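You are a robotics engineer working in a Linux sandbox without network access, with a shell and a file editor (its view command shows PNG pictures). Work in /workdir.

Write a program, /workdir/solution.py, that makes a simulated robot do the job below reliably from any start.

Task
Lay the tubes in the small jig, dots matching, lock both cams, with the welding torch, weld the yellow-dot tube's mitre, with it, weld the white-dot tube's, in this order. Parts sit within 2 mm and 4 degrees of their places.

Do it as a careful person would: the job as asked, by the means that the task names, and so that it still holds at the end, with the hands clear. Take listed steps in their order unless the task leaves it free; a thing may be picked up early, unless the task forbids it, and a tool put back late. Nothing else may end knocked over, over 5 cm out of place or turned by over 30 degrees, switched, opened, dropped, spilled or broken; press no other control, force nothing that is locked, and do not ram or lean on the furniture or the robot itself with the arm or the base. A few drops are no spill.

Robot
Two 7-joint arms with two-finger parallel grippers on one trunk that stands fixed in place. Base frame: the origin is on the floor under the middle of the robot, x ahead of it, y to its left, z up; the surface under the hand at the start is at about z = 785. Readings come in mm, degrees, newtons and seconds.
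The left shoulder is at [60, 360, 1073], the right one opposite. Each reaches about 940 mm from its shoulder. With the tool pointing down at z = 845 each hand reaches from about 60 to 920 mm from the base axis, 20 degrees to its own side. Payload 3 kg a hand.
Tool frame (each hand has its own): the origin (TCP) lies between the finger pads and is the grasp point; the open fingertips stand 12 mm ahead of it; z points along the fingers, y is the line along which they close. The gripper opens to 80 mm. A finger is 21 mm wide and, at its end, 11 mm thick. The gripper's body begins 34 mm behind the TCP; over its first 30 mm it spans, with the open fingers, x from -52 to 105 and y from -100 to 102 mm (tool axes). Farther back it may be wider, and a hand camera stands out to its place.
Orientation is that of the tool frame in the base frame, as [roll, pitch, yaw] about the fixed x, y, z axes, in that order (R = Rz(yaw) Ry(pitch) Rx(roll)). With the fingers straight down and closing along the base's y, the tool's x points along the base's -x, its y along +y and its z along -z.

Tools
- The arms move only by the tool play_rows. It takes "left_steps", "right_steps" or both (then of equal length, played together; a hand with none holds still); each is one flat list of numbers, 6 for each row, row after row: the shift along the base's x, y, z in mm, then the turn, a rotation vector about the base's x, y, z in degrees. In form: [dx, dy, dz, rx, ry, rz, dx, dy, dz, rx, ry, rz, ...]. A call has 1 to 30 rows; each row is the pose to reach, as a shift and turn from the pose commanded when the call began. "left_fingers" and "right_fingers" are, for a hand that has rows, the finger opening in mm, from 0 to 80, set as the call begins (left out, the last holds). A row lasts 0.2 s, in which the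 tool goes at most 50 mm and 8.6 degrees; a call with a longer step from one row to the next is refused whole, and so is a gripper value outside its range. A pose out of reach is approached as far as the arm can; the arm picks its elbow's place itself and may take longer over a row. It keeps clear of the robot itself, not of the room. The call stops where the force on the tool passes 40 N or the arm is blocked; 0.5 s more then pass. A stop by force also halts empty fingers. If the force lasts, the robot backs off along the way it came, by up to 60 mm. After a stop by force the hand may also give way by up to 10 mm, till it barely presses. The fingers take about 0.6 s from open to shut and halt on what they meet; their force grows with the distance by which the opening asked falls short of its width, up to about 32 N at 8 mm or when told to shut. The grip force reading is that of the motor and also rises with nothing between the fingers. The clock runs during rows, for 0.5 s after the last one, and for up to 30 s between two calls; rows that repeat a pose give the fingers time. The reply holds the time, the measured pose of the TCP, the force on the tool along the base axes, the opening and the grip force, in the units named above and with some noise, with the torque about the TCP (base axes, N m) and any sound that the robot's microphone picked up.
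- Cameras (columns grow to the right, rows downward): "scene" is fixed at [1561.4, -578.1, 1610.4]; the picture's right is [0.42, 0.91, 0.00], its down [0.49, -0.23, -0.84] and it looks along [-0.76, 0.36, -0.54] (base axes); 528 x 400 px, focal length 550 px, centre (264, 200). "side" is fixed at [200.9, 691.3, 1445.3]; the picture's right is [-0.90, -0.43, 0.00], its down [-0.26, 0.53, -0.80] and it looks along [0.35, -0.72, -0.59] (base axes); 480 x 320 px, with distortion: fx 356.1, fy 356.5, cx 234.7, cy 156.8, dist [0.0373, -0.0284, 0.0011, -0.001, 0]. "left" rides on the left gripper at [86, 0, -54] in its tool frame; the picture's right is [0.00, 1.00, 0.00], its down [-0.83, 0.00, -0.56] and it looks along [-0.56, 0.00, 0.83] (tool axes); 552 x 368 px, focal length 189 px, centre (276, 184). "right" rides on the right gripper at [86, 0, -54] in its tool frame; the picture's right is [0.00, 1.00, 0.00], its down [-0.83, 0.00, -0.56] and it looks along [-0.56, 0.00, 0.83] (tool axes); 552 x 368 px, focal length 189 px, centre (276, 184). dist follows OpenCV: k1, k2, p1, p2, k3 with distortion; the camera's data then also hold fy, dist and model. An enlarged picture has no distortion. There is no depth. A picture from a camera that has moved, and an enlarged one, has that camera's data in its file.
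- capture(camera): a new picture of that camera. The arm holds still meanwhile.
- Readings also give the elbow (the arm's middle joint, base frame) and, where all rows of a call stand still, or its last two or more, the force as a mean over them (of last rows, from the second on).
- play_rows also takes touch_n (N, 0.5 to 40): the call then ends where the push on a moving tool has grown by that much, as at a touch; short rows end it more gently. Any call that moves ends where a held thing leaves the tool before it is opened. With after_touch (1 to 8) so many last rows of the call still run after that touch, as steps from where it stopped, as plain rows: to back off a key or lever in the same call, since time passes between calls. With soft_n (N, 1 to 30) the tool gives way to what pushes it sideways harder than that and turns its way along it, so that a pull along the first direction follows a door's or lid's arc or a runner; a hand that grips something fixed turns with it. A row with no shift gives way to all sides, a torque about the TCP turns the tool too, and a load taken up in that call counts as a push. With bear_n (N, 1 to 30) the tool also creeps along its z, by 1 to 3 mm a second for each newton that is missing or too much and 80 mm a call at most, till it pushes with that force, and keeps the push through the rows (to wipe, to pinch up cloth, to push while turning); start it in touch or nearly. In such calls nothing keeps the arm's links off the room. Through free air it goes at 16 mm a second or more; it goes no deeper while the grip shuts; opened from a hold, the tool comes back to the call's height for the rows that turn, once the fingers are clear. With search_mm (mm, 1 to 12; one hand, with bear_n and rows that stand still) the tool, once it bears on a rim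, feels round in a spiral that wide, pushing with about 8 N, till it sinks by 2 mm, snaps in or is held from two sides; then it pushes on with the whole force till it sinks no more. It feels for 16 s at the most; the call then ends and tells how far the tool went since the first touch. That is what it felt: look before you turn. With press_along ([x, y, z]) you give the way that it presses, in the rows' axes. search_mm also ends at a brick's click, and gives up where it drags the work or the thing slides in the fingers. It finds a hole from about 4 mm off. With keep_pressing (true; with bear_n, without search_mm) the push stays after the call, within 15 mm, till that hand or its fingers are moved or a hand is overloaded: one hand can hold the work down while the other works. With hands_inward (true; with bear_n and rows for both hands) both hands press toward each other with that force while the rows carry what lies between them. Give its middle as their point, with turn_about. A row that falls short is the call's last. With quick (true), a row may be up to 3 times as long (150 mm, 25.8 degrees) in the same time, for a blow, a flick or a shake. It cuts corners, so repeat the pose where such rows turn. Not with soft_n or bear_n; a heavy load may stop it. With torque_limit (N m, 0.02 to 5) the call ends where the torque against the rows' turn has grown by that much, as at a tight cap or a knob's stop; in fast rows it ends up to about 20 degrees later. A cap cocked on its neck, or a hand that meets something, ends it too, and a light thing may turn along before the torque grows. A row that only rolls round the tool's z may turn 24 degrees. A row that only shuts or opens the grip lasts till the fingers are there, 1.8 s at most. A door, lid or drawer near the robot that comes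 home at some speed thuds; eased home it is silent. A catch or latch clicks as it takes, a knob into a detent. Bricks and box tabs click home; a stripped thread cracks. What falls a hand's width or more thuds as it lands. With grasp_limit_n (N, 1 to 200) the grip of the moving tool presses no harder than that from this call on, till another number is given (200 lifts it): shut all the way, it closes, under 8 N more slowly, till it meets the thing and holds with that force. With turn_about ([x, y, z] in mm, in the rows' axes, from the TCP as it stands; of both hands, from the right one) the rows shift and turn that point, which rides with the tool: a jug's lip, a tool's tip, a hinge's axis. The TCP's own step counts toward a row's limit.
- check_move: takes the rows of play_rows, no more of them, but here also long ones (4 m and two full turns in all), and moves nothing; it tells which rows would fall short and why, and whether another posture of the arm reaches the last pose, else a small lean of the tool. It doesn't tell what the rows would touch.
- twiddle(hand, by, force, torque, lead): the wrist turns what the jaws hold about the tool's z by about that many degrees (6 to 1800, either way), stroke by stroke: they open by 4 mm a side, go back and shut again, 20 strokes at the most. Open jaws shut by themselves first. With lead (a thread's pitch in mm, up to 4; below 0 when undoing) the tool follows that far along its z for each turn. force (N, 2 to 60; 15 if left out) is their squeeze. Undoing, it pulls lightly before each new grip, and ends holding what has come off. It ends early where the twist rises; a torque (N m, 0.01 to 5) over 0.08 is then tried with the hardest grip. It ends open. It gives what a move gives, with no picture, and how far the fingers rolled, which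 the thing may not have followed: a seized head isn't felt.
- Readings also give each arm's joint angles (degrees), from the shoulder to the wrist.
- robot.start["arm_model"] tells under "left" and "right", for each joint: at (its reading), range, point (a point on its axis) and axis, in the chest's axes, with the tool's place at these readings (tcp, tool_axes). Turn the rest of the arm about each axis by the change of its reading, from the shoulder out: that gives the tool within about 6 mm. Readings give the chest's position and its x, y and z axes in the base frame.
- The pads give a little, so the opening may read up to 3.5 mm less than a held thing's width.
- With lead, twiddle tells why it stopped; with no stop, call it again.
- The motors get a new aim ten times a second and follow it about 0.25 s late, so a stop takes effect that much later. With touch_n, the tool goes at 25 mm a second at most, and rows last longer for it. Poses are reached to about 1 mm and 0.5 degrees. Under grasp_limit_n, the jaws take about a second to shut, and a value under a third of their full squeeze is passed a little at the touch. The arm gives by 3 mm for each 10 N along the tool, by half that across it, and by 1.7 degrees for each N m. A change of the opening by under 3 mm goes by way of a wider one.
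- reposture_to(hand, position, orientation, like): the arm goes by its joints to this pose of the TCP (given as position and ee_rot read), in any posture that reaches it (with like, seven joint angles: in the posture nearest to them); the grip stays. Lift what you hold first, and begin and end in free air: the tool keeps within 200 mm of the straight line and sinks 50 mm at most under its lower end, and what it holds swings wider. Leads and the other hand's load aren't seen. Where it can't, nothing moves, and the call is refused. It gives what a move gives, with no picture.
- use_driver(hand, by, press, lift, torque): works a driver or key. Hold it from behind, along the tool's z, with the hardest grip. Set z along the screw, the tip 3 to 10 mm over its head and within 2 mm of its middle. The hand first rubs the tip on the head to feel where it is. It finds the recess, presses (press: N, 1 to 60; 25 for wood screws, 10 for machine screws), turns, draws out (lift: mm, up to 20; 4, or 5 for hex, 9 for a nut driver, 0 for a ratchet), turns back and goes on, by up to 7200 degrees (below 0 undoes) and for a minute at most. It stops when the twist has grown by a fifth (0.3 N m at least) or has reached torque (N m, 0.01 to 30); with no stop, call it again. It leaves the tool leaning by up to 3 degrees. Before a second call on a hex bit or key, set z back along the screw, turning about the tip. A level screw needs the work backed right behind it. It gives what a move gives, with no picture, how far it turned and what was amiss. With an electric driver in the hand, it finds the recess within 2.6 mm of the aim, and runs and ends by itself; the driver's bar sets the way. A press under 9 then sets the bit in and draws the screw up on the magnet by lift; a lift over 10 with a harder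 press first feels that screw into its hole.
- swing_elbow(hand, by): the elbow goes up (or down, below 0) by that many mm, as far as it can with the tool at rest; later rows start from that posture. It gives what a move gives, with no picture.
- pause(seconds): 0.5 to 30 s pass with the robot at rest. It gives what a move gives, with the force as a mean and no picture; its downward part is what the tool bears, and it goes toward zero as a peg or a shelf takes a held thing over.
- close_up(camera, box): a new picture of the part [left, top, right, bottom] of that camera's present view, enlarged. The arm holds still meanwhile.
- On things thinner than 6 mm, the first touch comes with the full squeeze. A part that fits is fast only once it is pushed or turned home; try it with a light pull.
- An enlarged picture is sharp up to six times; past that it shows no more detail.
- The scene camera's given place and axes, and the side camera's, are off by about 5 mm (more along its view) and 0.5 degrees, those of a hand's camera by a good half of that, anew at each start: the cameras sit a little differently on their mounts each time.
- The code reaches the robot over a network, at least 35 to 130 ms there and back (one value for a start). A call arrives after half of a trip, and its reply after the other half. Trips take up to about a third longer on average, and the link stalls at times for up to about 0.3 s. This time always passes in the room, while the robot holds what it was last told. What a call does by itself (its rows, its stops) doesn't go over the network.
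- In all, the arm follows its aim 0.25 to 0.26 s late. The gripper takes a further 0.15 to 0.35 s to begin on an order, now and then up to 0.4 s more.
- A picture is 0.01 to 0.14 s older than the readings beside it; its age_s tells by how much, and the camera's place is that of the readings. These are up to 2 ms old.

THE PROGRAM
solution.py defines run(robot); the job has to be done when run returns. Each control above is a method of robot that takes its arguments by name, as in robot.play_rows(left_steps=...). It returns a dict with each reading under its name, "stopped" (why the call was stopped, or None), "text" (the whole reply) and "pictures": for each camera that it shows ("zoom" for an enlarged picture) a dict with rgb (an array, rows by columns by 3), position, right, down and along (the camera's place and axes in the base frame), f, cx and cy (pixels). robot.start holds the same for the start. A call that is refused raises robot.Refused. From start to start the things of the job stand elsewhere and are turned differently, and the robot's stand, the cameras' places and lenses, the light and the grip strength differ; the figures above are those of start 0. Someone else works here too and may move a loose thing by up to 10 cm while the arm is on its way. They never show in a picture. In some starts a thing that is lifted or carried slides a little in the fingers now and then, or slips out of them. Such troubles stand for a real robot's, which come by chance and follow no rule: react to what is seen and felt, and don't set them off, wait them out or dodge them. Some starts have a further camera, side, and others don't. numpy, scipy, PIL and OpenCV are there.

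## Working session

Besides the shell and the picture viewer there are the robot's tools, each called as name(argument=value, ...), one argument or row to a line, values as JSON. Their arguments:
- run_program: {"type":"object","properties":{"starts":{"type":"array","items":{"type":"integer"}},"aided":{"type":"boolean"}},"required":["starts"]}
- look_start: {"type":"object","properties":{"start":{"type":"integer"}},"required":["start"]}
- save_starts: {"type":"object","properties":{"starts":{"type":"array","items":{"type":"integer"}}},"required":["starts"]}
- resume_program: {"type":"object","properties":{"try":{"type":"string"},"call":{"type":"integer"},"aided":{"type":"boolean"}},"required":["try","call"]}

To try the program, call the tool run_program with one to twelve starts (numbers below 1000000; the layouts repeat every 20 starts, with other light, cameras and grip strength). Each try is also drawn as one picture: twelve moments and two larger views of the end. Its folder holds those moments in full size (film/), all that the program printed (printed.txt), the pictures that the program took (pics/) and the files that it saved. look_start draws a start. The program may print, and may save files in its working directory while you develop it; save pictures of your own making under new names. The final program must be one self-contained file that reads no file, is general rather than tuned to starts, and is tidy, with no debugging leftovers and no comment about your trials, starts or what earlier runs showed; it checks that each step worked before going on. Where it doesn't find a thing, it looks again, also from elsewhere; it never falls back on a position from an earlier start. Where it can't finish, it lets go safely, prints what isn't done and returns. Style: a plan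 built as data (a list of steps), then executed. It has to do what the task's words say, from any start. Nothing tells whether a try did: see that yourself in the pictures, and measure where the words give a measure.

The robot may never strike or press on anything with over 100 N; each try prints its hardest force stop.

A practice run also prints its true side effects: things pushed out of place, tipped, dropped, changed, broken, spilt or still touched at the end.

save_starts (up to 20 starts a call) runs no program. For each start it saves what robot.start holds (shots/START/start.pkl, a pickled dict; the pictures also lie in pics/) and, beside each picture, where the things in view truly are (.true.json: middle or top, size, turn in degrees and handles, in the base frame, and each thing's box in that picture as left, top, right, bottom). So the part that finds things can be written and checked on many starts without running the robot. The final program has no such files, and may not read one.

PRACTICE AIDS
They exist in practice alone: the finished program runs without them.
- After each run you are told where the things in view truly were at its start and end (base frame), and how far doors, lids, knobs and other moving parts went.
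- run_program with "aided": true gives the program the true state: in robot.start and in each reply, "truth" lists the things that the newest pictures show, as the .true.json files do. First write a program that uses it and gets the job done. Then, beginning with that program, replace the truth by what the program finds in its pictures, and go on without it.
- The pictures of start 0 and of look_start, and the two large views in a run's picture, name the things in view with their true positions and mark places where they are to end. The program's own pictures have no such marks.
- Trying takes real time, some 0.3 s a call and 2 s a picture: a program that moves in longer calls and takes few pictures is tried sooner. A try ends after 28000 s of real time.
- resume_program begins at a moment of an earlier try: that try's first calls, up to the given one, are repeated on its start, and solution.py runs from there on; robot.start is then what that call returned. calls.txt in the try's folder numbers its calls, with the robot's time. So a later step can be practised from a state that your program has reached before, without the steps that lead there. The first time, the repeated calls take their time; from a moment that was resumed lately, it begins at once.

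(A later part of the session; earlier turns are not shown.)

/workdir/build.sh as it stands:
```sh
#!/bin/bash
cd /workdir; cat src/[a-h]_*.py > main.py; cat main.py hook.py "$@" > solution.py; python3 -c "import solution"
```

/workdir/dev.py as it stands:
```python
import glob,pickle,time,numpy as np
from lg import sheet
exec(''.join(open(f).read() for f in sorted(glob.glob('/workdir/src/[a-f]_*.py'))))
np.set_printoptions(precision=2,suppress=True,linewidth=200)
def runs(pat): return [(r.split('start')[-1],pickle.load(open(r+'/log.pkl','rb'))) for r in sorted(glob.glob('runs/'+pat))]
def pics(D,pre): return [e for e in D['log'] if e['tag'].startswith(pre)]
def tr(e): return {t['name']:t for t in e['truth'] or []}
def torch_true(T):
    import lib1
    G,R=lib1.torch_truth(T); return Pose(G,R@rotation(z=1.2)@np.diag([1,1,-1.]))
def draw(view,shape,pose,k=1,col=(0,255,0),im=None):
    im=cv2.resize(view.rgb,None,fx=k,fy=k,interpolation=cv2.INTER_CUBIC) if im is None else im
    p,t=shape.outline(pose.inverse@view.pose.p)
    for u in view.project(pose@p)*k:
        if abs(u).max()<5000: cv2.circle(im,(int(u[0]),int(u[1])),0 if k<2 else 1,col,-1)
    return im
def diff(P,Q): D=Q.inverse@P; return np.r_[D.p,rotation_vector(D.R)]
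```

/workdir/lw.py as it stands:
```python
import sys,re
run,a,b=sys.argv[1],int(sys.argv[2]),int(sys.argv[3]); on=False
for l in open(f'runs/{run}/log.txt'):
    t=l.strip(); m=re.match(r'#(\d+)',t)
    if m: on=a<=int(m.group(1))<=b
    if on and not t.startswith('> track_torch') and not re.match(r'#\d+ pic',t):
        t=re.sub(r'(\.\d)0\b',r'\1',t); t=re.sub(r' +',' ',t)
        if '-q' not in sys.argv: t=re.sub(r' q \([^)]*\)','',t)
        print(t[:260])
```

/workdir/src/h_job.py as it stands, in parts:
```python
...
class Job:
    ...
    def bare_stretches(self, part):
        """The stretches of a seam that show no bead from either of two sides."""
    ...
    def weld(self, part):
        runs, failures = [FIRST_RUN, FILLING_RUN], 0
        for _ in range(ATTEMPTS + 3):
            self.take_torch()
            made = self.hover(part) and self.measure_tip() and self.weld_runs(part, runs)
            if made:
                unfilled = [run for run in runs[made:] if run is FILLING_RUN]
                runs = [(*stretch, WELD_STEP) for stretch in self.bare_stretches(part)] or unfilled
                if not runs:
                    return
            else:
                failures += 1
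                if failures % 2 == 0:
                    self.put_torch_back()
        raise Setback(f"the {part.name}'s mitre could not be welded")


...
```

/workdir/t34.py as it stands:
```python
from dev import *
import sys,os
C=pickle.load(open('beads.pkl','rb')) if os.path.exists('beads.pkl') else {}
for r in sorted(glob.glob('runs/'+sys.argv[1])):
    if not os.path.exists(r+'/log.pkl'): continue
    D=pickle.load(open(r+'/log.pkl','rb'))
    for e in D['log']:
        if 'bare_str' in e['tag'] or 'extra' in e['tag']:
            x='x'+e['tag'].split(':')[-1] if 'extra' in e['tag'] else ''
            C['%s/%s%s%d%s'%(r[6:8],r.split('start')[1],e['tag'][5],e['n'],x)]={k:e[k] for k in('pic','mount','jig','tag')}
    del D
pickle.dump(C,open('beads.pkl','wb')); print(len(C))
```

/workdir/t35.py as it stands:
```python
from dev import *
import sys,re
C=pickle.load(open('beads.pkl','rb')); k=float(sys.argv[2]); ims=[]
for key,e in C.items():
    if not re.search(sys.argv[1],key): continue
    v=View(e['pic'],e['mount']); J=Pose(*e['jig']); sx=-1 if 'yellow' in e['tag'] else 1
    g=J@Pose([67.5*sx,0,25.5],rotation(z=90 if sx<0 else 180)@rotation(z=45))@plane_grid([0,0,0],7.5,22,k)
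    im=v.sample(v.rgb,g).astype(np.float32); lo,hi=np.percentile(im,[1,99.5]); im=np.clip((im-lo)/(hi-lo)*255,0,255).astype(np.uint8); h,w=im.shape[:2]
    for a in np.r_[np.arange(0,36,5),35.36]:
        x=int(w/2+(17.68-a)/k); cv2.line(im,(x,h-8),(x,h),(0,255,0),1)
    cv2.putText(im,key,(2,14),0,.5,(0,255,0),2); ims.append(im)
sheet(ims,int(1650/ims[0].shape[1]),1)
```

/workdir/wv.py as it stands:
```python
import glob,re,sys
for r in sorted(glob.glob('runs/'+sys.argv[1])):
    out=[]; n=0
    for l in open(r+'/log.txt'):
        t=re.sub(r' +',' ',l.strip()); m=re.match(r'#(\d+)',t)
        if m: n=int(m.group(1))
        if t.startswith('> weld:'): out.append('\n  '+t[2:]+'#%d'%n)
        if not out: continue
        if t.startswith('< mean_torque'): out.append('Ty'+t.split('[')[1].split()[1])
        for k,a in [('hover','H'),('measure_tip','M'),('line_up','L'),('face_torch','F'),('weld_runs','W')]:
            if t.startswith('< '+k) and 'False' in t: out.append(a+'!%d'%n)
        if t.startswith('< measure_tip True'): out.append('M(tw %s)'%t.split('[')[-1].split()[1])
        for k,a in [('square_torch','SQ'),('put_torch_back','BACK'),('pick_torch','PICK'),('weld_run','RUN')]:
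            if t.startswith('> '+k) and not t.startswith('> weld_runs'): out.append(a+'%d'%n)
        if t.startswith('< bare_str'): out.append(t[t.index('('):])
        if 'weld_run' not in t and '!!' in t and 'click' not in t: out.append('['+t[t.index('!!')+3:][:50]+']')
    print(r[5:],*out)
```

View /workdir/v/m.png

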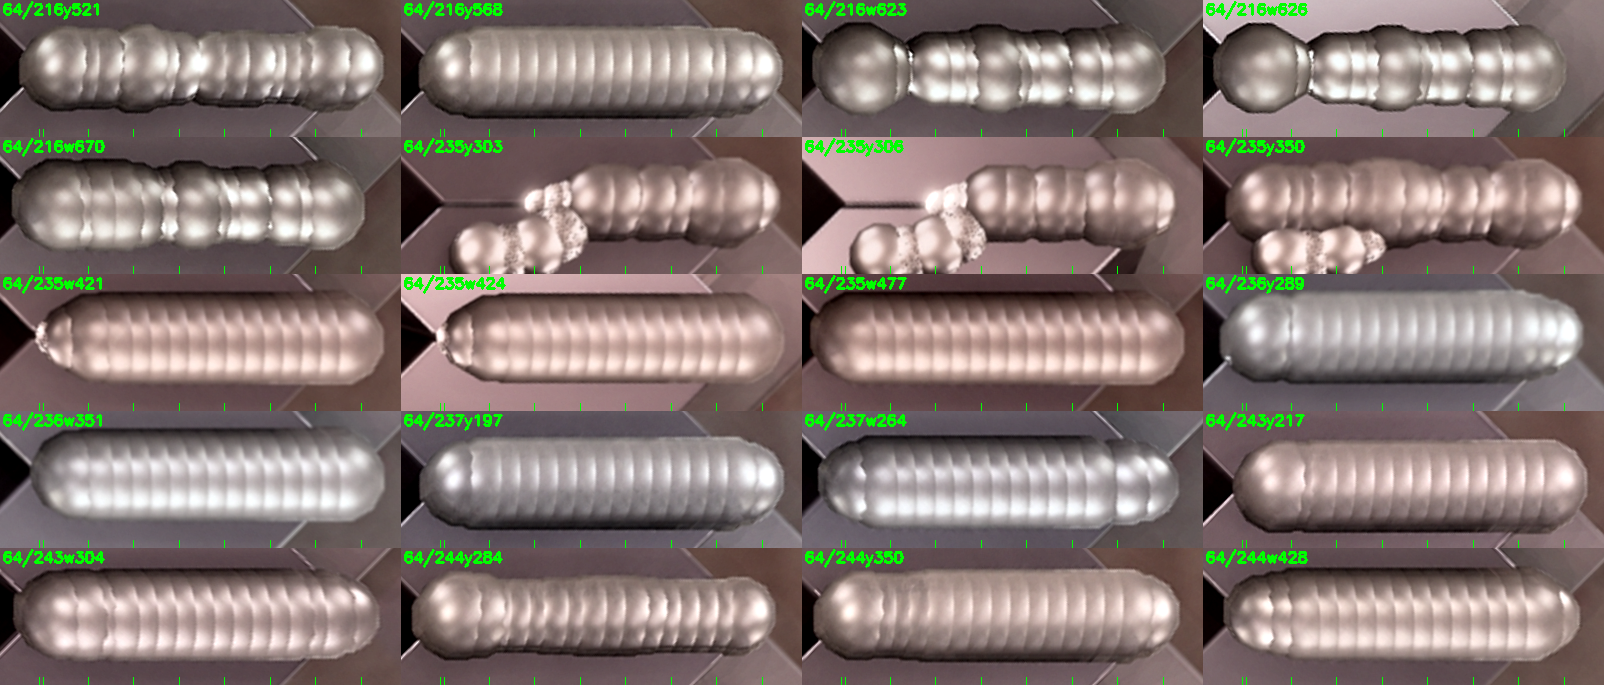

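```bash
cd /workdir && python3 lw.py 064_start216 507 514 | cut -c1-220; echo; python3 lw.py 064_start216 606 616| cut -c1-220; echo;  python3 lw.py 064_start244 270 277| cut -c1-220; echo; python3 lw.py 064_start235 244 251| cut -c1-220; grep -c "" runs/064_start216/log.txt; grep -n "^ *[<>] \(lay\|rearrange\|drag\|set_down\|find_part\|lock\|restore\)" runs/064_start216/log.txt | cut -c1-100 | sed 's/  */ /g' | tr '\n' ';' | cut -c1-3000
```

```text
< track_torch True tip in hand [276. -76.84 20.39] <[19.9 0.9 1.3] [ -0.8 4.6 -178.4]>
< line_up:yellow True
> weld_run:yellow
#508 1066.7 play (l 30 (618.4 -18.9 1037.6) F (-0.1 0.6 0.5) T [ 0.02 -0.03 0.02] gap 70.3) (r 30 (654.9 -18.2 1068.6) F (0.0 -0.4 -6.3) T [ 0.04 -0. 0.16] gap 35.2) !! heard: click
< weld_run:yellow None
> line_up:yellow
< track_torch True tip in hand [276. -76.86 20.44] <[19.9 0.9 1.3] [ -0.8 4.6 -178.4]>
#511 1072.0 play (l 17 (595.5 -40.1 1040.0) F (1.1 -0.1 0.4) T [-0.03 -0.04 -0.02] gap 70.4) (r 17 (633.7 -36.9 1069.8) F (0.4 -0.7 -5.8) T [ 0.05 -0.05 0.16] gap 35.4)
< track_torch False tip in hand [282.26 -76.07 20.34] <[26. 1.1 1.2] [ 0.1 4.3 -178.3]>
< line_up:yellow False
#514 1074.2 play (l 2 (597.7 -40.2 1037.9) F (0.2 -0.1 -0.7) T [ 0.01 0.02 -0.03] gap 70.3)
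> back_away

< track_torch True tip in hand [280.92 -76.85 21.28] <[24.9 1. 0.9] [ -1.8 5.2 -178.5]>
< line_up:white True
> weld_run:white
#607 1217.2 play (l 30 (710.8 -37.4 1047.2) F (0.1 0.0 0.6) T [-0.03 -0.03 -0. ] gap 70.4) (r 30 (746.6 -39.5 1084.9) F (0.2 -0.8 -6.1) T [ 0.04 -0.01 0.15] gap 35.4) !! heard: click
< weld_run:white None
> line_up:white
< track_torch True tip in hand [280.91 -76.85 21.37] <[24.9 1. 0.9] [ -1.8 5.2 -178.5]>
#610 1222.5 play (l 17 (726.6 -59.2 1048.0) F (2.0 -0.5 0.8) T [-0.02 -0. 0.04] gap 70.6) (r 17 (764.8 -60.8 1085.4) F (-2.9 -0.4 -5.5) T [ 0.02 -0. 0.19] gap 35.4)
< track_torch True tip in hand [280.91 -76.85 21.3 ] <[24.9 1. 0.9] [ -1.8 5.2 -178.5]>
#613 1225.9 play (l 8 (727.8 -59.5 1047.6) F (2.3 1.0 -0.6) T [-0.01 0.01 0.05] gap 71.1) (r 8 (765.9 -59.6 1084.4) F (-2.6 -0.3 -5.0) T [0.03 0.03 0.22] gap 35.4)
< track_torch False tip in hand [282.19 -76.58 19.65] <[26. 1. 1.1] [ 0.1 4.1 -178.4]>
< line_up:white False
#616 1228.2 play (l 2 (729.2 -58.9 1046.1) F (0.0 -0.2 -0.1) T [0.02 0.02 0.02] gap 70.5)
> back_away

< track_torch True tip in hand [260.44 -85.52 49.02] <[10.4 -0.1 2.3] [ -0.3 10.7 179.8]>
< line_up:yellow True
> weld_run:yellow
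#271 492.3 play (l 30 (712.0 -91.6 1041.0) F (-0.2 -0.7 0.1) T [-0.01 -0.02 0.02] gap 70.1) (r 30 (741.0 -93.7 1068.4) F (-0.3 -0.2 -6.2) T [ 0.11 0.02 -0.16] gap 34.7) !! heard: click
< weld_run:yellow None
> line_up:yellow
< track_torch True tip in hand [260.43 -85.49 49.12] <[10.4 -0.1 2.3] [ -0.3 10.7 179.9]>
#274 497.7 play (l 17 (689.3 -110.7 1044.1) F (-0.4 -0.3 -1.0) T [0.03 0.01 0. ] gap 70.4) (r 17 (718.5 -113.5 1066.3) F (0.3 0.3 -7.1) T [ 0.09 0.01 -0.16] gap 34.8)
< track_torch False tip in hand [269.46 -89.34 37.61] <[18.7 -0.5 2.6] [ -0.1 8. 179.1]>
< line_up:yellow False
#277 500.0 play (l 2 (691.9 -110.0 1042.5) F (0.4 -0.9 0.1) T [-0.02 0.03 0.02] gap 70.5)
> back_away

#244 455.9 play (l 11 (629.0 -28.5 1049.4) F (-0.2 0.6 0.2) T [-0.02 0.01 -0.04] gap 70.5)
< face_torch True
#245 458.4 play (l 10 (642.8 -74.5 1049.0) F (0.0 -0.3 -0.6) T [-0.03 0.01 -0.01] gap 70.5)
> line_up:yellow
< track_torch True tip in hand [267.42 -78.57 -10.97] <[11.1 0.2 -2.6] [ 2.1 -2.6 -178.7]>
#248 462.4 play (l 11 (636.0 -76.8 1041.4) F (2.5 0.1 -2.0) T [-0.02 0.03 0.01] gap 70.7) (r 11 (666.7 -69.7 1064.7) F (-2.3 0.4 -4.9) T [ 0. -0.02 0.29] gap 34.8)
< track_torch False tip in hand [270.03 -79.79 -18.63] <[14.5 0.4 -3. ] [ -0.1 -3.5 -179. ]>
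< line_up:yellow False
#251 464.5 play (l 2 (637.5 -75.2 1040.3) F (0.0 0.7 -0.2) T [ 0. -0.04 0.01] gap 70.4)
> back_away
1062
36:> lay:red;37: > find_part:red;49: < find_part:red <[536.2 233. 797.5] [ 0. 0. -2.3]>;50: > lay_from:red;74: < lay_from:red False;75: > find_part:red;91: < find_part:red <[562.5 53.8 814.3] [-174.4 -6.1 8.3]>;92: > rearrange:red;97: > set_down:red;105: < set_down:red <[555. 242.4 798. ] [ 0. 0. -0.1]>;116: < rearrange:red None;117: > find_part:red;131: < find_part:red <[556.6 253.4 797. ] [ -88.9 0.9 -179.4]>;132: > rearrange:red;136: > set_down:red;143: < set_down:red <[555. 242.4 798. ] [ 0. 0. -0.1]>;154: < rearrange:red None;155: > find_part:red;168: < find_part:red <[555.3 254.2 797.5] [ 0. 0. -179.9]>;169: > lay_from:red;196: < lay_from:red False;197: > find_part:red;210: < find_part:red <[555.3 64.5 829.9] [-134.1 -16.2 77.3]>;211: > rearrange:red;215: > set_down:red;222: < set_down:red None;223: < rearrange:red None;224: > find_part:red;238: < find_part:red <[557.5 242.6 797.8] [-93.6 0.1 179.8]>;239: > rearrange:red;243: > set_down:red;250: < set_down:red <[555. 242.4 798. ] [ 0. 0. -0.1]>;261: < rearrange:red None;262: > find_part:red;276: < find_part:red <[557.8 234.7 797.4] [ -93.2 0. -177.8]>;277: > rearrange:red;283: > set_down:red;290: < set_down:red <[555. 242.4 798. ] [ 0. 0. -0.1]>;301: < rearrange:red None;302: > find_part:red;315: < find_part:red <[555.5 252.4 797.5] [ 0. 0. -179.8]>;316: > lay_from:red;340: < lay_from:red False;341: > find_part:red;354: < find_part:red <[561.9 273.5 797.5] [ 0. 0. -173.7]>;355: > lay_from:red;381: < lay_from:red False;382: > find_part:red;395: < find_part:red <[562.9 267.7 797.5] [ 0. 0. -170.4]>;396: > lay_from:red;429: < lay_from:red True;430:< lay:red None;431:> lay:yellow;432: > find_part:yellow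;433: < find_part:yellow <[493.7 313.9 797.5] [ 0. 0. 21.5]>;434: > lay_from:yellow;474: < lay_from:yellow True;475:< lay:yellow None;476:> lay:white;477: > find_part:white;478: < find_part:white <[515.7 455.7 797.5] [ 0. 0. 25.4]>;479: > lay_from:white;503: < lay_from:white False;504: > find_part:white;515: < find_part:white <[511.5 465.8 797.5] [ 0. 0. 22.5]>;516: > lay_from:white;540: < lay_from:white False;541: > find_part:white;552: < find_part:white <[508.6 468.4 797.5] [ 0. 0. 22.8]>;553: > rearrange:white;557: > set_down:white;564: < set_down:white <[525.5 472.4 798. ] [ 0. 0. -0.1]>;565: < rearrange:white None;566: > find_part:white;579: < find_part:white <[524.5 470.7 797.5] [ 0. 0. -0.5]>;580: > lay_from:white;604: < lay_from:white False;605: > find_part:white;615: < find_part:white <[560.5 307.2 797.5] [ 0. 0. -33.6]>;616: > lay_from:white;647: < lay_from:white True;648:< lay:white None;649:> restore_parts;663:< restore_parts None;664:> lock:yellow;680:< lock:yellow None;681:> lock:white;695:< lock:white None;
```

```bash
cd /workdir && python3 - <<'E'
p='src/h_job.py'; s=open(p).read()
s=s.replace("for stretch in self.bare_stretches(part)] or unfilled","for stretch in self.bare_stretches(part)] + unfilled")
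open(p,'w').write(s)
E
./build.sh; df -h . | tail -1
```

```text
/dev/vda        252G  7.1G   75G   9% /
```

run_program(
  starts=[250,253,258,259,261,269,245,247],
)

```text
start 250: the program ran to its end; ended at 609 s after 374 calls; force stops 0; side effects: none; picture: runs/065_start250/film.png
truly, at the start (base frame, mm): mitred bar middle [603.0, 272.0, 797.0], turned 104.0 degrees; yellow-dot tube middle [582.0, 437.0, 797.0], turned -164.0 degrees; white-dot tube middle [591.0, 357.0, 797.0], turned -170.0 degrees; welding torch middle [631.0, -313.0, 802.0], turned 3.0 degrees; yellow cam lever middle [610.0, 110.0, 811.0], turned to 90.0 degrees (shut 0.0, open 90.0); white cam lever middle [720.0, 110.0, 811.0], turned to 90.0 degrees (shut 0.0, open 90.0)
truly, at the end (base frame, mm): mitred bar middle [665.0, -38.0, 807.0], turned -90.0 degrees; yellow-dot tube middle [598.0, 20.0, 807.0], turned -90.0 degrees; white-dot tube middle [732.0, 20.0, 807.0], turned -90.0 degrees; welding torch middle [635.0, -311.0, 802.0], turned 8.0 degrees; gas nozzle middle [539.0, -449.0, 802.0], turned 8.0 degrees; torch trigger middle [642.0, -290.0, 802.0], turned to -0.0 degrees (shut 0.0, open 8.0); butt joint plate middle [814.0, 440.0, 787.0], turned -90.0 degrees; yellow cam lever middle [598.0, 122.0, 811.0], turned to 0.0 degrees (shut 0.0, open 90.0); butt joint plate middle [866.0, 440.0, 787.0], turned -90.0 degrees; earth magnet middle [540.0, -813.0, 816.0], turned -90.0 degrees; white cam lever middle [732.0, 122.0, 811.0], turned to 0.8 degrees (shut 0.0, open 90.0); wire speed dial middle [766.0, -824.0, 1004.0], turned to 120.0 degrees (shut 0.0, open 240.0)
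truly, parts that move: yellow cam lever turns from 0 (shut) to 90 (open) degrees: 90 at the start, -0 to 90 on the way, 0 at the end; white cam lever turns from 0 (shut) to 90 (open) degrees: 90 at the start, 0.8 to 90 on the way, 0.8 at the end; torch trigger turns from 0 (shut) to 8 (open) degrees: -0 at the start, -0 to 2 on the way, -0 at the end; near clamp arm turns from 0 (shut) to 85 (open) degrees: 1.3 at the start, 1.3 to 1.3 on the way, 1.3 at the end; near clamp handle turns from 0 (shut) to 60 (open) degrees: -0 at the start, -0 to -0 on the way, -0 at the end; wire speed dial turns from 0 (shut) to 240 (open) degrees: 120 at the start, 120 to 120 on the way, 120 at the end; first ram pusher slides from 0 (shut) to 25 (open) mm: 21.7 at the start, 21.7 to 21.7 on the way, 21.7 at the end
The job is done.

start 253: the program ran to its end; ended at 476 s after 273 calls; force stops 0; side effects: none; picture: runs/065_start253/film.png
truly, at the start (base frame, mm): mitred bar middle [474.0, 243.0, 797.0], turned -85.0 degrees; yellow-dot tube middle [541.0, 296.0, 797.0], turned 5.0 degrees; white-dot tube middle [489.0, 378.0, 797.0], turned 31.0 degrees; welding torch middle [533.0, -293.0, 801.0], turned -1.0 degrees; near clamp handle middle [951.0, -231.0, 950.0], turned to -0.0 degrees (shut 0.0, open 60.0); near clamp arm middle [919.0, -231.0, 900.0], turned to 1.3 degrees (shut 0.0, open 85.0); angle bracket middle [737.0, 0.0, 804.0], turned -90.0 degrees; fillet base plate middle [720.0, 0.0, 787.0], turned -90.0 degrees; torch trigger middle [543.0, -273.0, 802.0], turned to -0.0 degrees (shut 0.0, open 8.0); torch cable middle [904.0, -282.0, 861.0]; yellow cam lever middle [510.0, 110.0, 811.0], turned to 90.0 degrees (shut 0.0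, open 90.0); near frame rail middle [896.0, 42.0, 869.0], turned -90.0 degrees; white cam lever middle [620.0, 110.0, 811.0], turned to 90.0 degrees (shut 0.0, open 90.0); channel offcut middle [760.0, 129.0, 810.0], turned -90.0 degrees; first ram pusher middle [902.0, -416.0, 877.0], slid to 21.7 (shut 0.0, open 25.0)
truly, at the end (base frame, mm): mitred bar middle [565.0, -38.0, 807.0], turned -90.0 degrees; yellow-dot tube middle [498.0, 20.0, 807.0], turned -90.0 degrees; white-dot tube middle [632.0, 20.0, 807.0], turned -90.0 degrees; welding torch middle [540.0, -293.0, 802.0], turned 4.0 degrees; gas nozzle middle [435.0, -423.0, 802.0], turned 4.0 degrees; torch trigger middle [548.0, -272.0, 802.0], turned to -0.0 degrees (shut 0.0, open 8.0); butt joint plate middle [714.0, 440.0, 787.0], turned -90.0 degrees; butt joint plate middle [766.0, 440.0, 787.0], turned -90.0 degrees; tube offcut middle [788.0, -570.0, 800.0], turned -35.0 degrees; box section offcut middle [780.0, 642.0, 812.0], turned 0.0 degrees; channel offcut middle [760.0, 206.0, 810.0], turned -92.0 degrees; first ram pusher middle [902.0, -416.0, 877.0], slid to 21.7 (shut 0.0, open 25.0); yellow cam lever middle [498.0, 122.0, 811.0], turned to 0.2 degrees (shut 0.0, open 90.0); tube offcut middle [785.0, -640.0, 800.0], turned -25.0 degrees; wire speed dial middle [666.0, -824.0, 1004.0], turned to 120.0 degrees (shut 0.0, open 240.0); white cam lever middle [632.0, 122.0, 811.0], turned to 0.3 degrees (shut 0.0, open 90.0)
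truly, parts that move: near clamp handle turns from 0 (shut) to 60 (open) degrees: -0 at the start, -0 to -0 on the way, -0 at the end; near clamp arm turns from 0 (shut) to 85 (open) degrees: 1.3 at the start, 1.3 to 1.3 on the way, 1.3 at the end; torch trigger turns from 0 (shut) to 8 (open) degrees: -0 at the start, -0 to 2.1 on the way, -0 at the end; yellow cam lever turns from 0 (shut) to 90 (open) degrees: 90 at the start, 0.2 to 90 on the way, 0.2 at the end; white cam lever turns from 0 (shut) to 90 (open) degrees: 90 at the start, 0.3 to 90 on the way, 0.3 at the end; first ram pusher slides from 0 (shut) to 25 (open) mm: 21.7 at the start, 21.7 to 21.7 on the way, 21.7 at the end; wire speed dial turns from 0 (shut) to 240 (open) degrees: 120 at the start, 120 to 120 on the way, 120 at the end
The job is done.

start 258: the program ran to its end; ended at 504 s after 286 calls; force stops 0; side effects: none; picture: runs/065_start258/film.png
truly, at the start (base frame, mm): mitred bar middle [538.0, 239.0, 797.0], turned -99.0 degrees; yellow-dot tube middle [559.0, 307.0, 797.0], turned 4.0 degrees; white-dot tube middle [510.0, 414.0, 797.0], turned 170.0 degrees; welding torch middle [539.0, -290.0, 802.0], turned -2.0 degrees; yellow cam lever middle [510.0, 110.0, 811.0], turned to 90.0 degrees (shut 0.0, open 90.0); white cam lever middle [620.0, 110.0, 811.0], turned to 90.0 degrees (shut 0.0, open 90.0); torch trigger middle [549.0, -271.0, 802.0], turned to -0.0 degrees (shut 0.0, open 8.0); butt joint plate middle [714.0, 440.0, 787.0], turned -90.0 degrees; channel offcut middle [760.0, 206.0, 810.0], turned -92.0 degrees; butt joint plate middle [766.0, 440.0, 787.0], turned -90.0 degrees; fillet base plate middle [720.0, 0.0, 787.0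], turned -90.0 degrees; angle bracket middle [737.0, 0.0, 804.0], turned -90.0 degrees
truly, at the end (base frame, mm): mitred bar middle [565.0, -38.0, 807.0], turned -90.0 degrees; yellow-dot tube middle [498.0, 20.0, 807.0], turned -90.0 degrees; white-dot tube middle [632.0, 20.0, 807.0], turned -90.0 degrees; welding torch middle [542.0, -289.0, 802.0], turned 1.0 degrees; gas nozzle middle [430.0, -414.0, 801.0], turned 1.0 degrees; torch trigger middle [551.0, -269.0, 802.0], turned to -0.0 degrees (shut 0.0, open 8.0); butt joint plate middle [714.0, 440.0, 787.0], turned -90.0 degrees; butt joint plate middle [766.0, 440.0, 787.0], turned -90.0 degrees; tube offcut middle [788.0, -570.0, 800.0], turned -35.0 degrees; box section offcut middle [780.0, 642.0, 812.0], turned 0.0 degrees; channel offcut middle [760.0, 206.0, 810.0], turned -92.0 degrees; yellow cam lever middle [498.0, 122.0, 811.0], turned to 0.0 degrees (shut 0.0, open 90.0); first ram pusher middle [902.0, -416.0, 877.0], slid to 21.7 (shut 0.0, open 25.0); tube offcut middle [785.0, -640.0, 800.0], turned -25.0 degrees; wire speed dial middle [666.0, -824.0, 1004.0], turned to 120.0 degrees (shut 0.0, open 240.0); white cam lever middle [632.0, 122.0, 811.0], turned to 0.9 degrees (shut 0.0, open 90.0)
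truly, parts that move: yellow cam lever turns from 0 (shut) to 90 (open) degrees: 90 at the start, -0 to 90 on the way, 0 at the end; white cam lever turns from 0 (shut) to 90 (open) degrees: 90 at the start, 0.9 to 90 on the way, 0.9 at the end; torch trigger turns from 0 (shut) to 8 (open) degrees: -0 at the start, -0 to 2.7 on the way, -0 at the end; near clamp arm turns from 0 (shut) to 85 (open) degrees: 1.3 at the start, 1.3 to 1.3 on the way, 1.3 at the end; near clamp handle turns from 0 (shut) to 60 (open) degrees: -0 at the start, -0 to -0 on the way, -0 at the end; first ram pusher slides from 0 (shut) to 25 (open) mm: 21.7 at the start, 21.7 to 21.7 on the way, 21.7 at the end; wire speed dial turns from 0 (shut) to 240 (open) degrees: 120 at the start, 120 to 120 on the way, 120 at the end; spool door catch turns from 0 (shut) to 90 (open) degrees: -0 at the start, -0 to -0 on the way, -0 at the end
The job is done.

start 259: the program ran to its end; ended at 523 s after 314 calls; force stops 0; side effects: none; picture: runs/065_start259/film.png
truly, at the start (base frame, mm): mitred bar middle [626.0, 255.0, 797.0], turned -91.0 degrees; yellow-dot tube middle [621.0, 503.0, 797.0], turned 16.0 degrees; white-dot tube middle [631.0, 336.0, 797.0], turned -8.0 degrees; welding torch middle [586.0, -300.0, 801.0], turned -2.0 degrees; torch trigger middle [596.0, -280.0, 801.0], turned to -0.0 degrees (shut 0.0, open 8.0); yellow cam lever middle [560.0, 110.0, 811.0], turned to 90.0 degrees (shut 0.0, open 90.0); white cam lever middle [670.0, 110.0, 811.0], turned to 90.0 degrees (shut 0.0, open 90.0); angle bracket middle [787.0, 0.0, 804.0], turned -90.0 degrees; fillet base plate middle [770.0, 0.0, 787.0], turned -90.0 degrees; gas nozzle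 middle [467.0, -419.0, 799.0], turned -2.0 degrees
truly, at the end (base frame, mm): mitred bar middle [615.0, -38.0, 807.0], turned -90.0 degrees; yellow-dot tube middle [548.0, 20.0, 807.0], turned -90.0 degrees; white-dot tube middle [682.0, 20.0, 807.0], turned -90.0 degrees; welding torch middle [584.0, -301.0, 802.0], turned 0.0 degrees; gas nozzle middle [469.0, -423.0, 801.0], turned 0.0 degrees; torch trigger middle [593.0, -281.0, 802.0], turned to -0.0 degrees (shut 0.0, open 8.0); butt joint plate middle [764.0, 440.0, 787.0], turned -90.0 degrees; butt joint plate middle [816.0, 440.0, 787.0], turned -90.0 degrees; yellow cam lever middle [547.0, 122.0, 811.0], turned to -0.0 degrees (shut 0.0, open 90.0); tube offcut middle [838.0, -570.0, 800.0], turned -35.0 degrees; white cam lever middle [682.0, 122.0, 811.0], turned to 1.3 degrees (shut 0.0, open 90.0); box section offcut middle [830.0, 642.0, 812.0], turned 0.0 degrees; wire speed dial middle [716.0, -824.0, 1004.0], turned to 120.0 degrees (shut 0.0, open 240.0); channel offcut middle [810.0, 206.0, 810.0], turned -92.0 degrees; wire feed button middle [702.0, -830.0, 938.0], slid to -0.0 (shut 0.0, open 3.0); tube offcut middle [835.0, -640.0, 800.0], turned -25.0 degrees
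truly, parts that move: torch trigger turns from 0 (shut) to 8 (open) degrees: -0 at the start, -0 to 2.5 on the way, -0 at the end; yellow cam lever turns from 0 (shut) to 90 (open) degrees: 90 at the start, -0 to 90 on the way, -0 at the end; white cam lever turns from 0 (shut) to 90 (open) degrees: 90 at the start, 1.3 to 90 on the way, 1.3 at the end; near clamp arm turns from 0 (shut) to 85 (open) degrees: 1.3 at the start, 1.3 to 1.3 on the way, 1.3 at the end; wire speed dial turns from 0 (shut) to 240 (open) degrees: 120 at the start, 120 to 120 on the way, 120 at the end; wire feed button slides from 0 (shut) to 3 (open) mm: -0 at the start, -0 to -0 on the way, -0 at the end; near clamp handle turns from 0 (shut) to 60 (open) degrees: -0 at the start, -0 to -0 on the way, -0 at the end; first ram pusher slides from 0 (shut) to 25 (open) mm: 21.7 at the start, 21.7 to 21.7 on the way, 21.7 at the end
The job is done.

start 261: the program ran to its end; ended at 551 s after 315 calls; force stops 1, the hardest at 40 N; side effects: none; picture: runs/065_start261/film.png
truly, at the start (base frame, mm): mitred bar middle [435.0, 113.0, 797.0], turned -89.0 degrees; yellow-dot tube middle [464.0, 188.0, 797.0], turned -10.0 degrees; white-dot tube middle [350.0, 308.0, 797.0], turned 63.0 degrees; welding torch middle [436.0, -430.0, 800.0], turned -3.0 degrees; near clamp handle middle [851.0, -331.0, 950.0], turned to -0.0 degrees (shut 0.0, open 60.0); near clamp arm middle [819.0, -331.0, 900.0], turned to 1.3 degrees (shut 0.0, open 85.0); near frame rail middle [796.0, -58.0, 869.0], turned -90.0 degrees; angle bracket middle [637.0, -100.0, 804.0], turned -90.0 degrees; fillet base plate middle [620.0, -100.0, 787.0], turned -90.0 degrees; torch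 cable middle [531.0, -333.0, 822.0]; channel offcut middle [660.0, 29.0, 810.0], turned -90.0 degrees; butt joint plate middle [614.0, 340.0, 787.0], turned -90.0 degrees; channel offcut middle [660.0, 106.0, 810.0], turned -92.0 degrees; white cam lever middle [520.0, 10.0, 811.0], turned to 90.0 degrees (shut 0.0, open 90.0); butt joint plate middle [666.0, 340.0, 787.0], turned -90.0 degrees; yellow cam lever middle [410.0, 10.0, 811.0], turned to 90.0 degrees (shut 0.0, open 90.0)
truly, at the end (base frame, mm): mitred bar middle [465.0, -138.0, 807.0], turned -90.0 degrees; yellow-dot tube middle [398.0, -80.0, 807.0], turned -90.0 degrees; white-dot tube middle [532.0, -80.0, 807.0], turned -90.0 degrees; welding torch middle [439.0, -430.0, 799.0], turned -3.0 degrees; torch cable middle [527.0, -339.0, 824.0]; torch trigger middle [450.0, -411.0, 800.0], turned to -0.0 degrees (shut 0.0, open 8.0); butt joint plate middle [614.0, 340.0, 787.0], turned -90.0 degrees; box section offcut middle [680.0, 542.0, 812.0], turned 0.0 degrees; butt joint plate middle [666.0, 340.0, 787.0], turned -90.0 degrees; first ram pusher middle [802.0, -516.0, 877.0], slid to 21.7 (shut 0.0, open 25.0); near clamp arm middle [819.0, -331.0, 900.0], turned to 1.3 degrees (shut 0.0, open 85.0); square tube middle [814.0, 512.0, 865.0], turned 0.0 degrees; near clamp handle middle [851.0, -331.0, 950.0], turned to -0.0 degrees (shut 0.0, open 60.0); square tube middle [817.0, 533.0, 865.0], turned 0.0 degrees; gas nozzle middle [318.0, -547.0, 797.0], turned -3.0 degrees; square tube middle [820.0, 554.0, 865.0], turned 0.0 degrees
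truly, parts that move: near clamp handle turns from 0 (shut) to 60 (open) degrees: -0 at the start, -0 to -0 on the way, -0 at the end; near clamp arm turns from 0 (shut) to 85 (open) degrees: 1.3 at the start, 1.3 to 1.3 on the way, 1.3 at the end; white cam lever turns from 0 (shut) to 90 (open) degrees: 90 at the start, 0.1 to 90 on the way, 0.3 at the end; yellow cam lever turns from 0 (shut) to 90 (open) degrees: 90 at the start, -0 to 90 on the way, -0 at the end; torch trigger turns from 0 (shut) to 8 (open) degrees: -0 at the start, -0 to 3.2 on the way, -0 at the end; first ram pusher slides from 0 (shut) to 25 (open) mm: 21.7 at the start, 21.7 to 21.7 on the way, 21.7 at the end
The job is done.

start 269: the program ran to its end; ended at 505 s after 288 calls; force stops 0; side effects: none; picture: runs/065_start269/film.png
truly, at the start (base frame, mm): mitred bar middle [648.0, 206.0, 797.0], turned -90.0 degrees; yellow-dot tube middle [624.0, 283.0, 797.0], turned -11.0 degrees; white-dot tube middle [626.0, 400.0, 797.0], turned 8.0 degrees; welding torch middle [643.0, -355.0, 801.0], turned -5.0 degrees; torch cable middle [717.0, -276.0, 824.0]; white cam lever middle [720.0, 60.0, 811.0], turned to 90.0 degrees (shut 0.0, open 90.0); yellow cam lever middle [610.0, 60.0, 811.0], turned to 90.0 degrees (shut 0.0, open 90.0); angle bracket middle [837.0, -50.0, 804.0], turned -90.0 degrees; fillet base plate middle [820.0, -50.0, 787.0], turned -90.0 degrees; torch trigger middle [655.0, -336.0, 801.0], turned to -0.0 degrees (shut 0.0, open 8.0); channel offcut middle [860.0, 79.0, 810.0], turned -90.0 degrees; near frame rail middle [996.0, -8.0, 869.0], turned -90.0 degrees; channel offcut middle [860.0, 156.0, 810.0], turned -92.0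 degrees; near clamp arm middle [1019.0, -281.0, 900.0], turned to 1.3 degrees (shut 0.0, open 85.0)
truly, at the end (base frame, mm): mitred bar middle [665.0, -88.0, 807.0], turned -90.0 degrees; yellow-dot tube middle [598.0, -30.0, 807.0], turned -90.0 degrees; white-dot tube middle [732.0, -30.0, 807.0], turned -90.0 degrees; welding torch middle [649.0, -357.0, 805.0], turned -3.0 degrees; gas nozzle middle [528.0, -473.0, 813.0], turned -3.0 degrees; torch trigger middle [660.0, -338.0, 806.0], turned to -0.0 degrees (shut 0.0, open 8.0); torch cable middle [750.0, -260.0, 822.0]; butt joint plate middle [814.0, 390.0, 787.0], turned -90.0 degrees; butt joint plate middle [866.0, 390.0, 787.0], turned -90.0 degrees; box section offcut middle [880.0, 592.0, 812.0], turned 0.0 degrees; yellow cam lever middle [598.0, 72.0, 811.0], turned to 0.0 degrees (shut 0.0, open 90.0)
truly, parts that move: white cam lever turns from 0 (shut) to 90 (open) degrees: 90 at the start, -0 to 90 on the way, 0 at the end; yellow cam lever turns from 0 (shut) to 90 (open) degrees: 90 at the start, -0 to 90 on the way, 0 at the end; torch trigger turns from 0 (shut) to 8 (open) degrees: -0 at the start, -0 to 2.4 on the way, -0 at the end; near clamp arm turns from 0 (shut) to 85 (open) degrees: 1.3 at the start, 1.3 to 1.3 on the way, 1.3 at the end; near clamp handle turns from 0 (shut) to 60 (open) degrees: -0 at the start, -0 to -0 on the way, -0 at the end; first ram pusher slides from 0 (shut) to 25 (open) mm: 21.7 at the start, 21.7 to 21.7 on the way, 21.7 at the end
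The job is done.

start 245: the program ran to its end; ended at 477 s after 282 calls; force stops 0; side effects: none; picture: runs/065_start245/film.png
truly, at the start (base frame, mm): mitred bar middle [549.0, 204.0, 797.0], turned 66.0 degrees; yellow-dot tube middle [653.0, 379.0, 797.0], turned 34.0 degrees; white-dot tube middle [515.0, 375.0, 797.0], turned -80.0 degrees; welding torch middle [592.0, -313.0, 801.0], turned -2.0 degrees; yellow cam lever middle [560.0, 60.0, 811.0], turned to 90.0 degrees (shut 0.0, open 90.0); white cam lever middle [670.0, 60.0, 811.0], turned to 90.0 degrees (shut 0.0, open 90.0); angle bracket middle [787.0, -50.0, 804.0], turned -90.0 degrees; fillet base plate middle [770.0, -50.0, 787.0], turned -90.0 degrees; torch trigger middle [603.0, -294.0, 802.0], turned to -0.0 degrees (shut 0.0, open 8.0); channel offcut middle [810.0, 79.0, 810.0], turned -90.0 degrees; channel offcut middle [810.0, 156.0, 810.0], turned -92.0 degrees; butt joint plate middle [764.0, 390.0, 787.0], turned -90.0 degrees; near frame rail middle [946.0, -8.0, 869.0], turned -90.0 degrees
truly, at the end (base frame, mm): mitred bar middle [615.0, -88.0, 807.0], turned -90.0 degrees; yellow-dot tube middle [548.0, -30.0, 807.0], turned -90.0 degrees; white-dot tube middle [682.0, -30.0, 807.0], turned -90.0 degrees; welding torch middle [594.0, -314.0, 802.0], turned -2.0 degrees; gas nozzle middle [477.0, -434.0, 801.0], turned -2.0 degrees; torch trigger middle [604.0, -294.0, 802.0], turned to -0.0 degrees (shut 0.0, open 8.0); butt joint plate middle [764.0, 390.0, 787.0], turned -90.0 degrees; butt joint plate middle [816.0, 390.0, 787.0], turned -90.0 degrees; box section offcut middle [830.0, 592.0, 812.0], turned 0.0 degrees; tube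 offcut middle [838.0, -620.0, 800.0], turned -35.0 degrees; torch cable middle [919.0, -375.0, 852.0]; yellow cam lever middle [548.0, 72.0, 811.0], turned to 0.2 degrees (shut 0.0, open 90.0)
truly, parts that move: yellow cam lever turns from 0 (shut) to 90 (open) degrees: 90 at the start, 0.2 to 90 on the way, 0.2 at the end; white cam lever turns from 0 (shut) to 90 (open) degrees: 90 at the start, 0.5 to 90 on the way, 0.5 at the end; torch trigger turns from 0 (shut) to 8 (open) degrees: -0 at the start, -0 to 1.3 on the way, -0 at the end; near clamp arm turns from 0 (shut) to 85 (open) degrees: 1.3 at the start, 1.3 to 1.3 on the way, 1.3 at the end; near clamp handle turns from 0 (shut) to 60 (open) degrees: -0 at the start, -0 to -0 on the way, -0 at the end; first ram pusher slides from 0 (shut) to 25 (open) mm: 21.7 at the start, 21.7 to 21.7 on the way, 21.7 at the end
The job is done.

start 247: the program ran to its end; ended at 517 s after 300 calls; force stops 0; side effects: none; picture: runs/065_start247/film.png
truly, at the start (base frame, mm): mitred bar middle [545.0, 144.0, 797.0], turned -84.0 degrees; yellow-dot tube middle [637.0, 219.0, 797.0], turned 172.0 degrees; white-dot tube middle [525.0, 377.0, 797.0], turned 81.0 degrees; welding torch middle [531.0, -414.0, 802.0], turned 1.0 degrees; angle bracket middle [737.0, -100.0, 804.0], turned -90.0 degrees; near frame rail middle [895.0, -58.0, 869.0], turned -90.0 degrees; fillet base plate middle [720.0, -100.0, 787.0], turned -90.0 degrees; near clamp handle middle [951.0, -331.0, 950.0], turned to -0.0 degrees (shut 0.0, open 60.0); white cam lever middle [620.0, 10.0, 811.0], turned to 90.0 degrees (shut 0.0, open 90.0); near clamp arm middle [919.0, -331.0, 900.0], turned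 to 1.3 degrees (shut 0.0, open 85.0); butt joint plate middle [714.0, 340.0, 787.0], turned -90.0 degrees; channel offcut middle [760.0, 29.0, 810.0], turned -90.0 degrees; channel offcut middle [760.0, 106.0, 810.0], turned -92.0 degrees; butt joint plate middle [766.0, 340.0, 787.0], turned -90.0 degrees; yellow cam lever middle [510.0, 10.0, 811.0], turned to 90.0 degrees (shut 0.0, open 90.0); torch cable middle [896.0, -385.0, 859.0]
truly, at the end (base frame, mm): mitred bar middle [565.0, -138.0, 807.0], turned -90.0 degrees; yellow-dot tube middle [498.0, -80.0, 807.0], turned -90.0 degrees; white-dot tube middle [632.0, -80.0, 807.0], turned -90.0 degrees; welding torch middle [533.0, -414.0, 802.0], turned 3.0 degrees; torch trigger middle [541.0, -394.0, 802.0], turned to -0.0 degrees (shut 0.0, open 8.0); gas nozzle middle [426.0, -544.0, 802.0], turned 3.0 degrees; butt joint plate middle [714.0, 340.0, 787.0], turned -90.0 degrees; box section offcut middle [780.0, 542.0, 812.0], turned 0.0 degrees; butt joint plate middle [766.0, 340.0, 787.0], turned -90.0 degrees; torch cable middle [883.0, -371.0, 858.0]; first ram pusher middle [902.0, -516.0, 877.0], slid to 21.7 (shut 0.0, open 25.0); near clamp arm middle [919.0, -331.0, 900.0], turned to 1.3 degrees (shut 0.0, open 85.0); tube offcut middle [788.0, -670.0, 800.0], turned -35.0 degrees; square tube middle [914.0, 511.0, 865.0], turned 0.0 degrees; square tube middle [917.0, 533.0, 865.0], turned 0.0 degrees; near clamp handle middle [951.0, -331.0, 950.0], turned to -0.0 degrees (shut 0.0, open 60.0)
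truly, parts that move: near clamp handle turns from 0 (shut) to 60 (open) degrees: -0 at the start, -0 to -0 on the way, -0 at the end; white cam lever turns from 0 (shut) to 90 (open) degrees: 90 at the start, 0.5 to 90 on the way, 0.5 at the end; near clamp arm turns from 0 (shut) to 85 (open) degrees: 1.3 at the start, 1.3 to 1.3 on the way, 1.3 at the end; yellow cam lever turns from 0 (shut) to 90 (open) degrees: 90 at the start, -0 to 90 on the way, 0 at the end; torch trigger turns from 0 (shut) to 8 (open) degrees: -0 at the start, -0 to 2 on the way, -0 at the end; first ram pusher slides from 0 (shut) to 25 (open) mm: 21.7 at the start, 21.7 to 21.7 on the way, 21.7 at the end
The job is done.
```

```bash
cd /workdir; python3 wv.py '065*'; python3 t34.py '065*'; python3 t35.py '^65' 0.11; grep -n '!!' runs/065_start261/log.txt | grep -v click | sed 's/  */ /g' | cut -c1-330
```

```text
065_start245 
  weld:yellow#142 Ty-0.06 Ty-0.05 M(tw 4.1) RUN187 RUN196 () 
  weld:white#206 Ty-0.09 Ty-0.05 M(tw 0.8) RUN251 RUN260 () BACK270
065_start247 
  weld:yellow#163 Ty-0.07 M(tw -1.6) RUN208 RUN217 () 
  weld:white#227 Ty-0.02 Ty-0.07 M(tw -1.8) RUN272 RUN278 () BACK288
065_start250 
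  weld:yellow#200 Ty-0.01 Ty-0.03 M(tw 1.4) RUN248 RUN254 () 
  weld:white#264 Ty-0.01 Ty-0.02 Ty-0.01 Ty-0.03 M(tw 1.) RUN334 RUN352 () BACK362
065_start253 
  weld:yellow#141 Ty-0.03 M(tw 1.6) RUN175 RUN181 () 
  weld:white#191 Ty-0. Ty-0.04 M(tw 0.8) RUN239 RUN251 () BACK261
065_start258 
  weld:yellow#154 Ty-0.06 M(tw 2.5) RUN191 RUN200 () 
  weld:white#210 Ty-0. Ty-0.05 M(tw 1.9) RUN252 RUN264 () BACK274
065_start259 
  weld:yellow#141 Ty-0.06 M(tw 2.3) RUN187 L!193 () Ty-0.03 M(tw 2.4) RUN242 () 
  weld:white#252 Ty-0.06 M(tw 2.2) RUN286 RUN292 () BACK302
065_start261 
  weld:yellow#182 Ty-0.04 M(tw 2.8) RUN219 RUN234 () 
  weld:white#244 Ty-0.05 M(tw 3.7) RUN281 RUN293 () BACK303 [stopped in row 13 (right hand): the force on the t]
065_start269 
  weld:yellow#139 Ty-0.05 M(tw -1.4) RUN173 RUN185 () 
  weld:white#195 Ty-0.01 Ty-0.01 Ty0.01 M(tw -1.5) RUN248 RUN266 () BACK276
179
90: #65 128.00 play (l 8 (464.90 -136.90 823.90) F (0.20 0.50 0.10) T [ 0.03 -0.12 -0. ] gap 24.30 q (36 38 14 100 -2 47 49)) !! stopped in row 8 (left hand): the force on the tool changed by as much as was asked; the commanded pose now lies on the row's line, as far along as the tool got
99: #73 139.20 play (l 4 (466.70 -137.70 818.40) F (-0.60 0.30 0.50) T [ 0.03 0.02 -0.03] gap 24.30 q (39 38 12 102 -5 43 52)) !! stopped in row 4 (left hand): the force on the tool changed by as much as was asked; the commanded pose now lies on the row's line, as far along as the tool got
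165: #106 192.20 play (l 17 (358.80 281.00 871.50) F (0.00 -0.10 0.00) T [-0.03 -0.02 -0. ] gap 0.10 q (-34 -25 61 169 46 32 38)) !! stopped in row 9 (left hand): the held thing left the tool; the commanded pose is now the measured one
485: #308 538.50 play (r 13 (477.70 -356.60 805.30) F (-0.90 0.20 -3.40) T [-0.04 -0.06 -0. ] gap 34.60 q (-15 13 13 151 -11 15 -27)) !! stopped in row 13 (right hand): the force on the tool passed its limit at 40 N (the readings are from after the stop); the commanded pose is now the measured one
```

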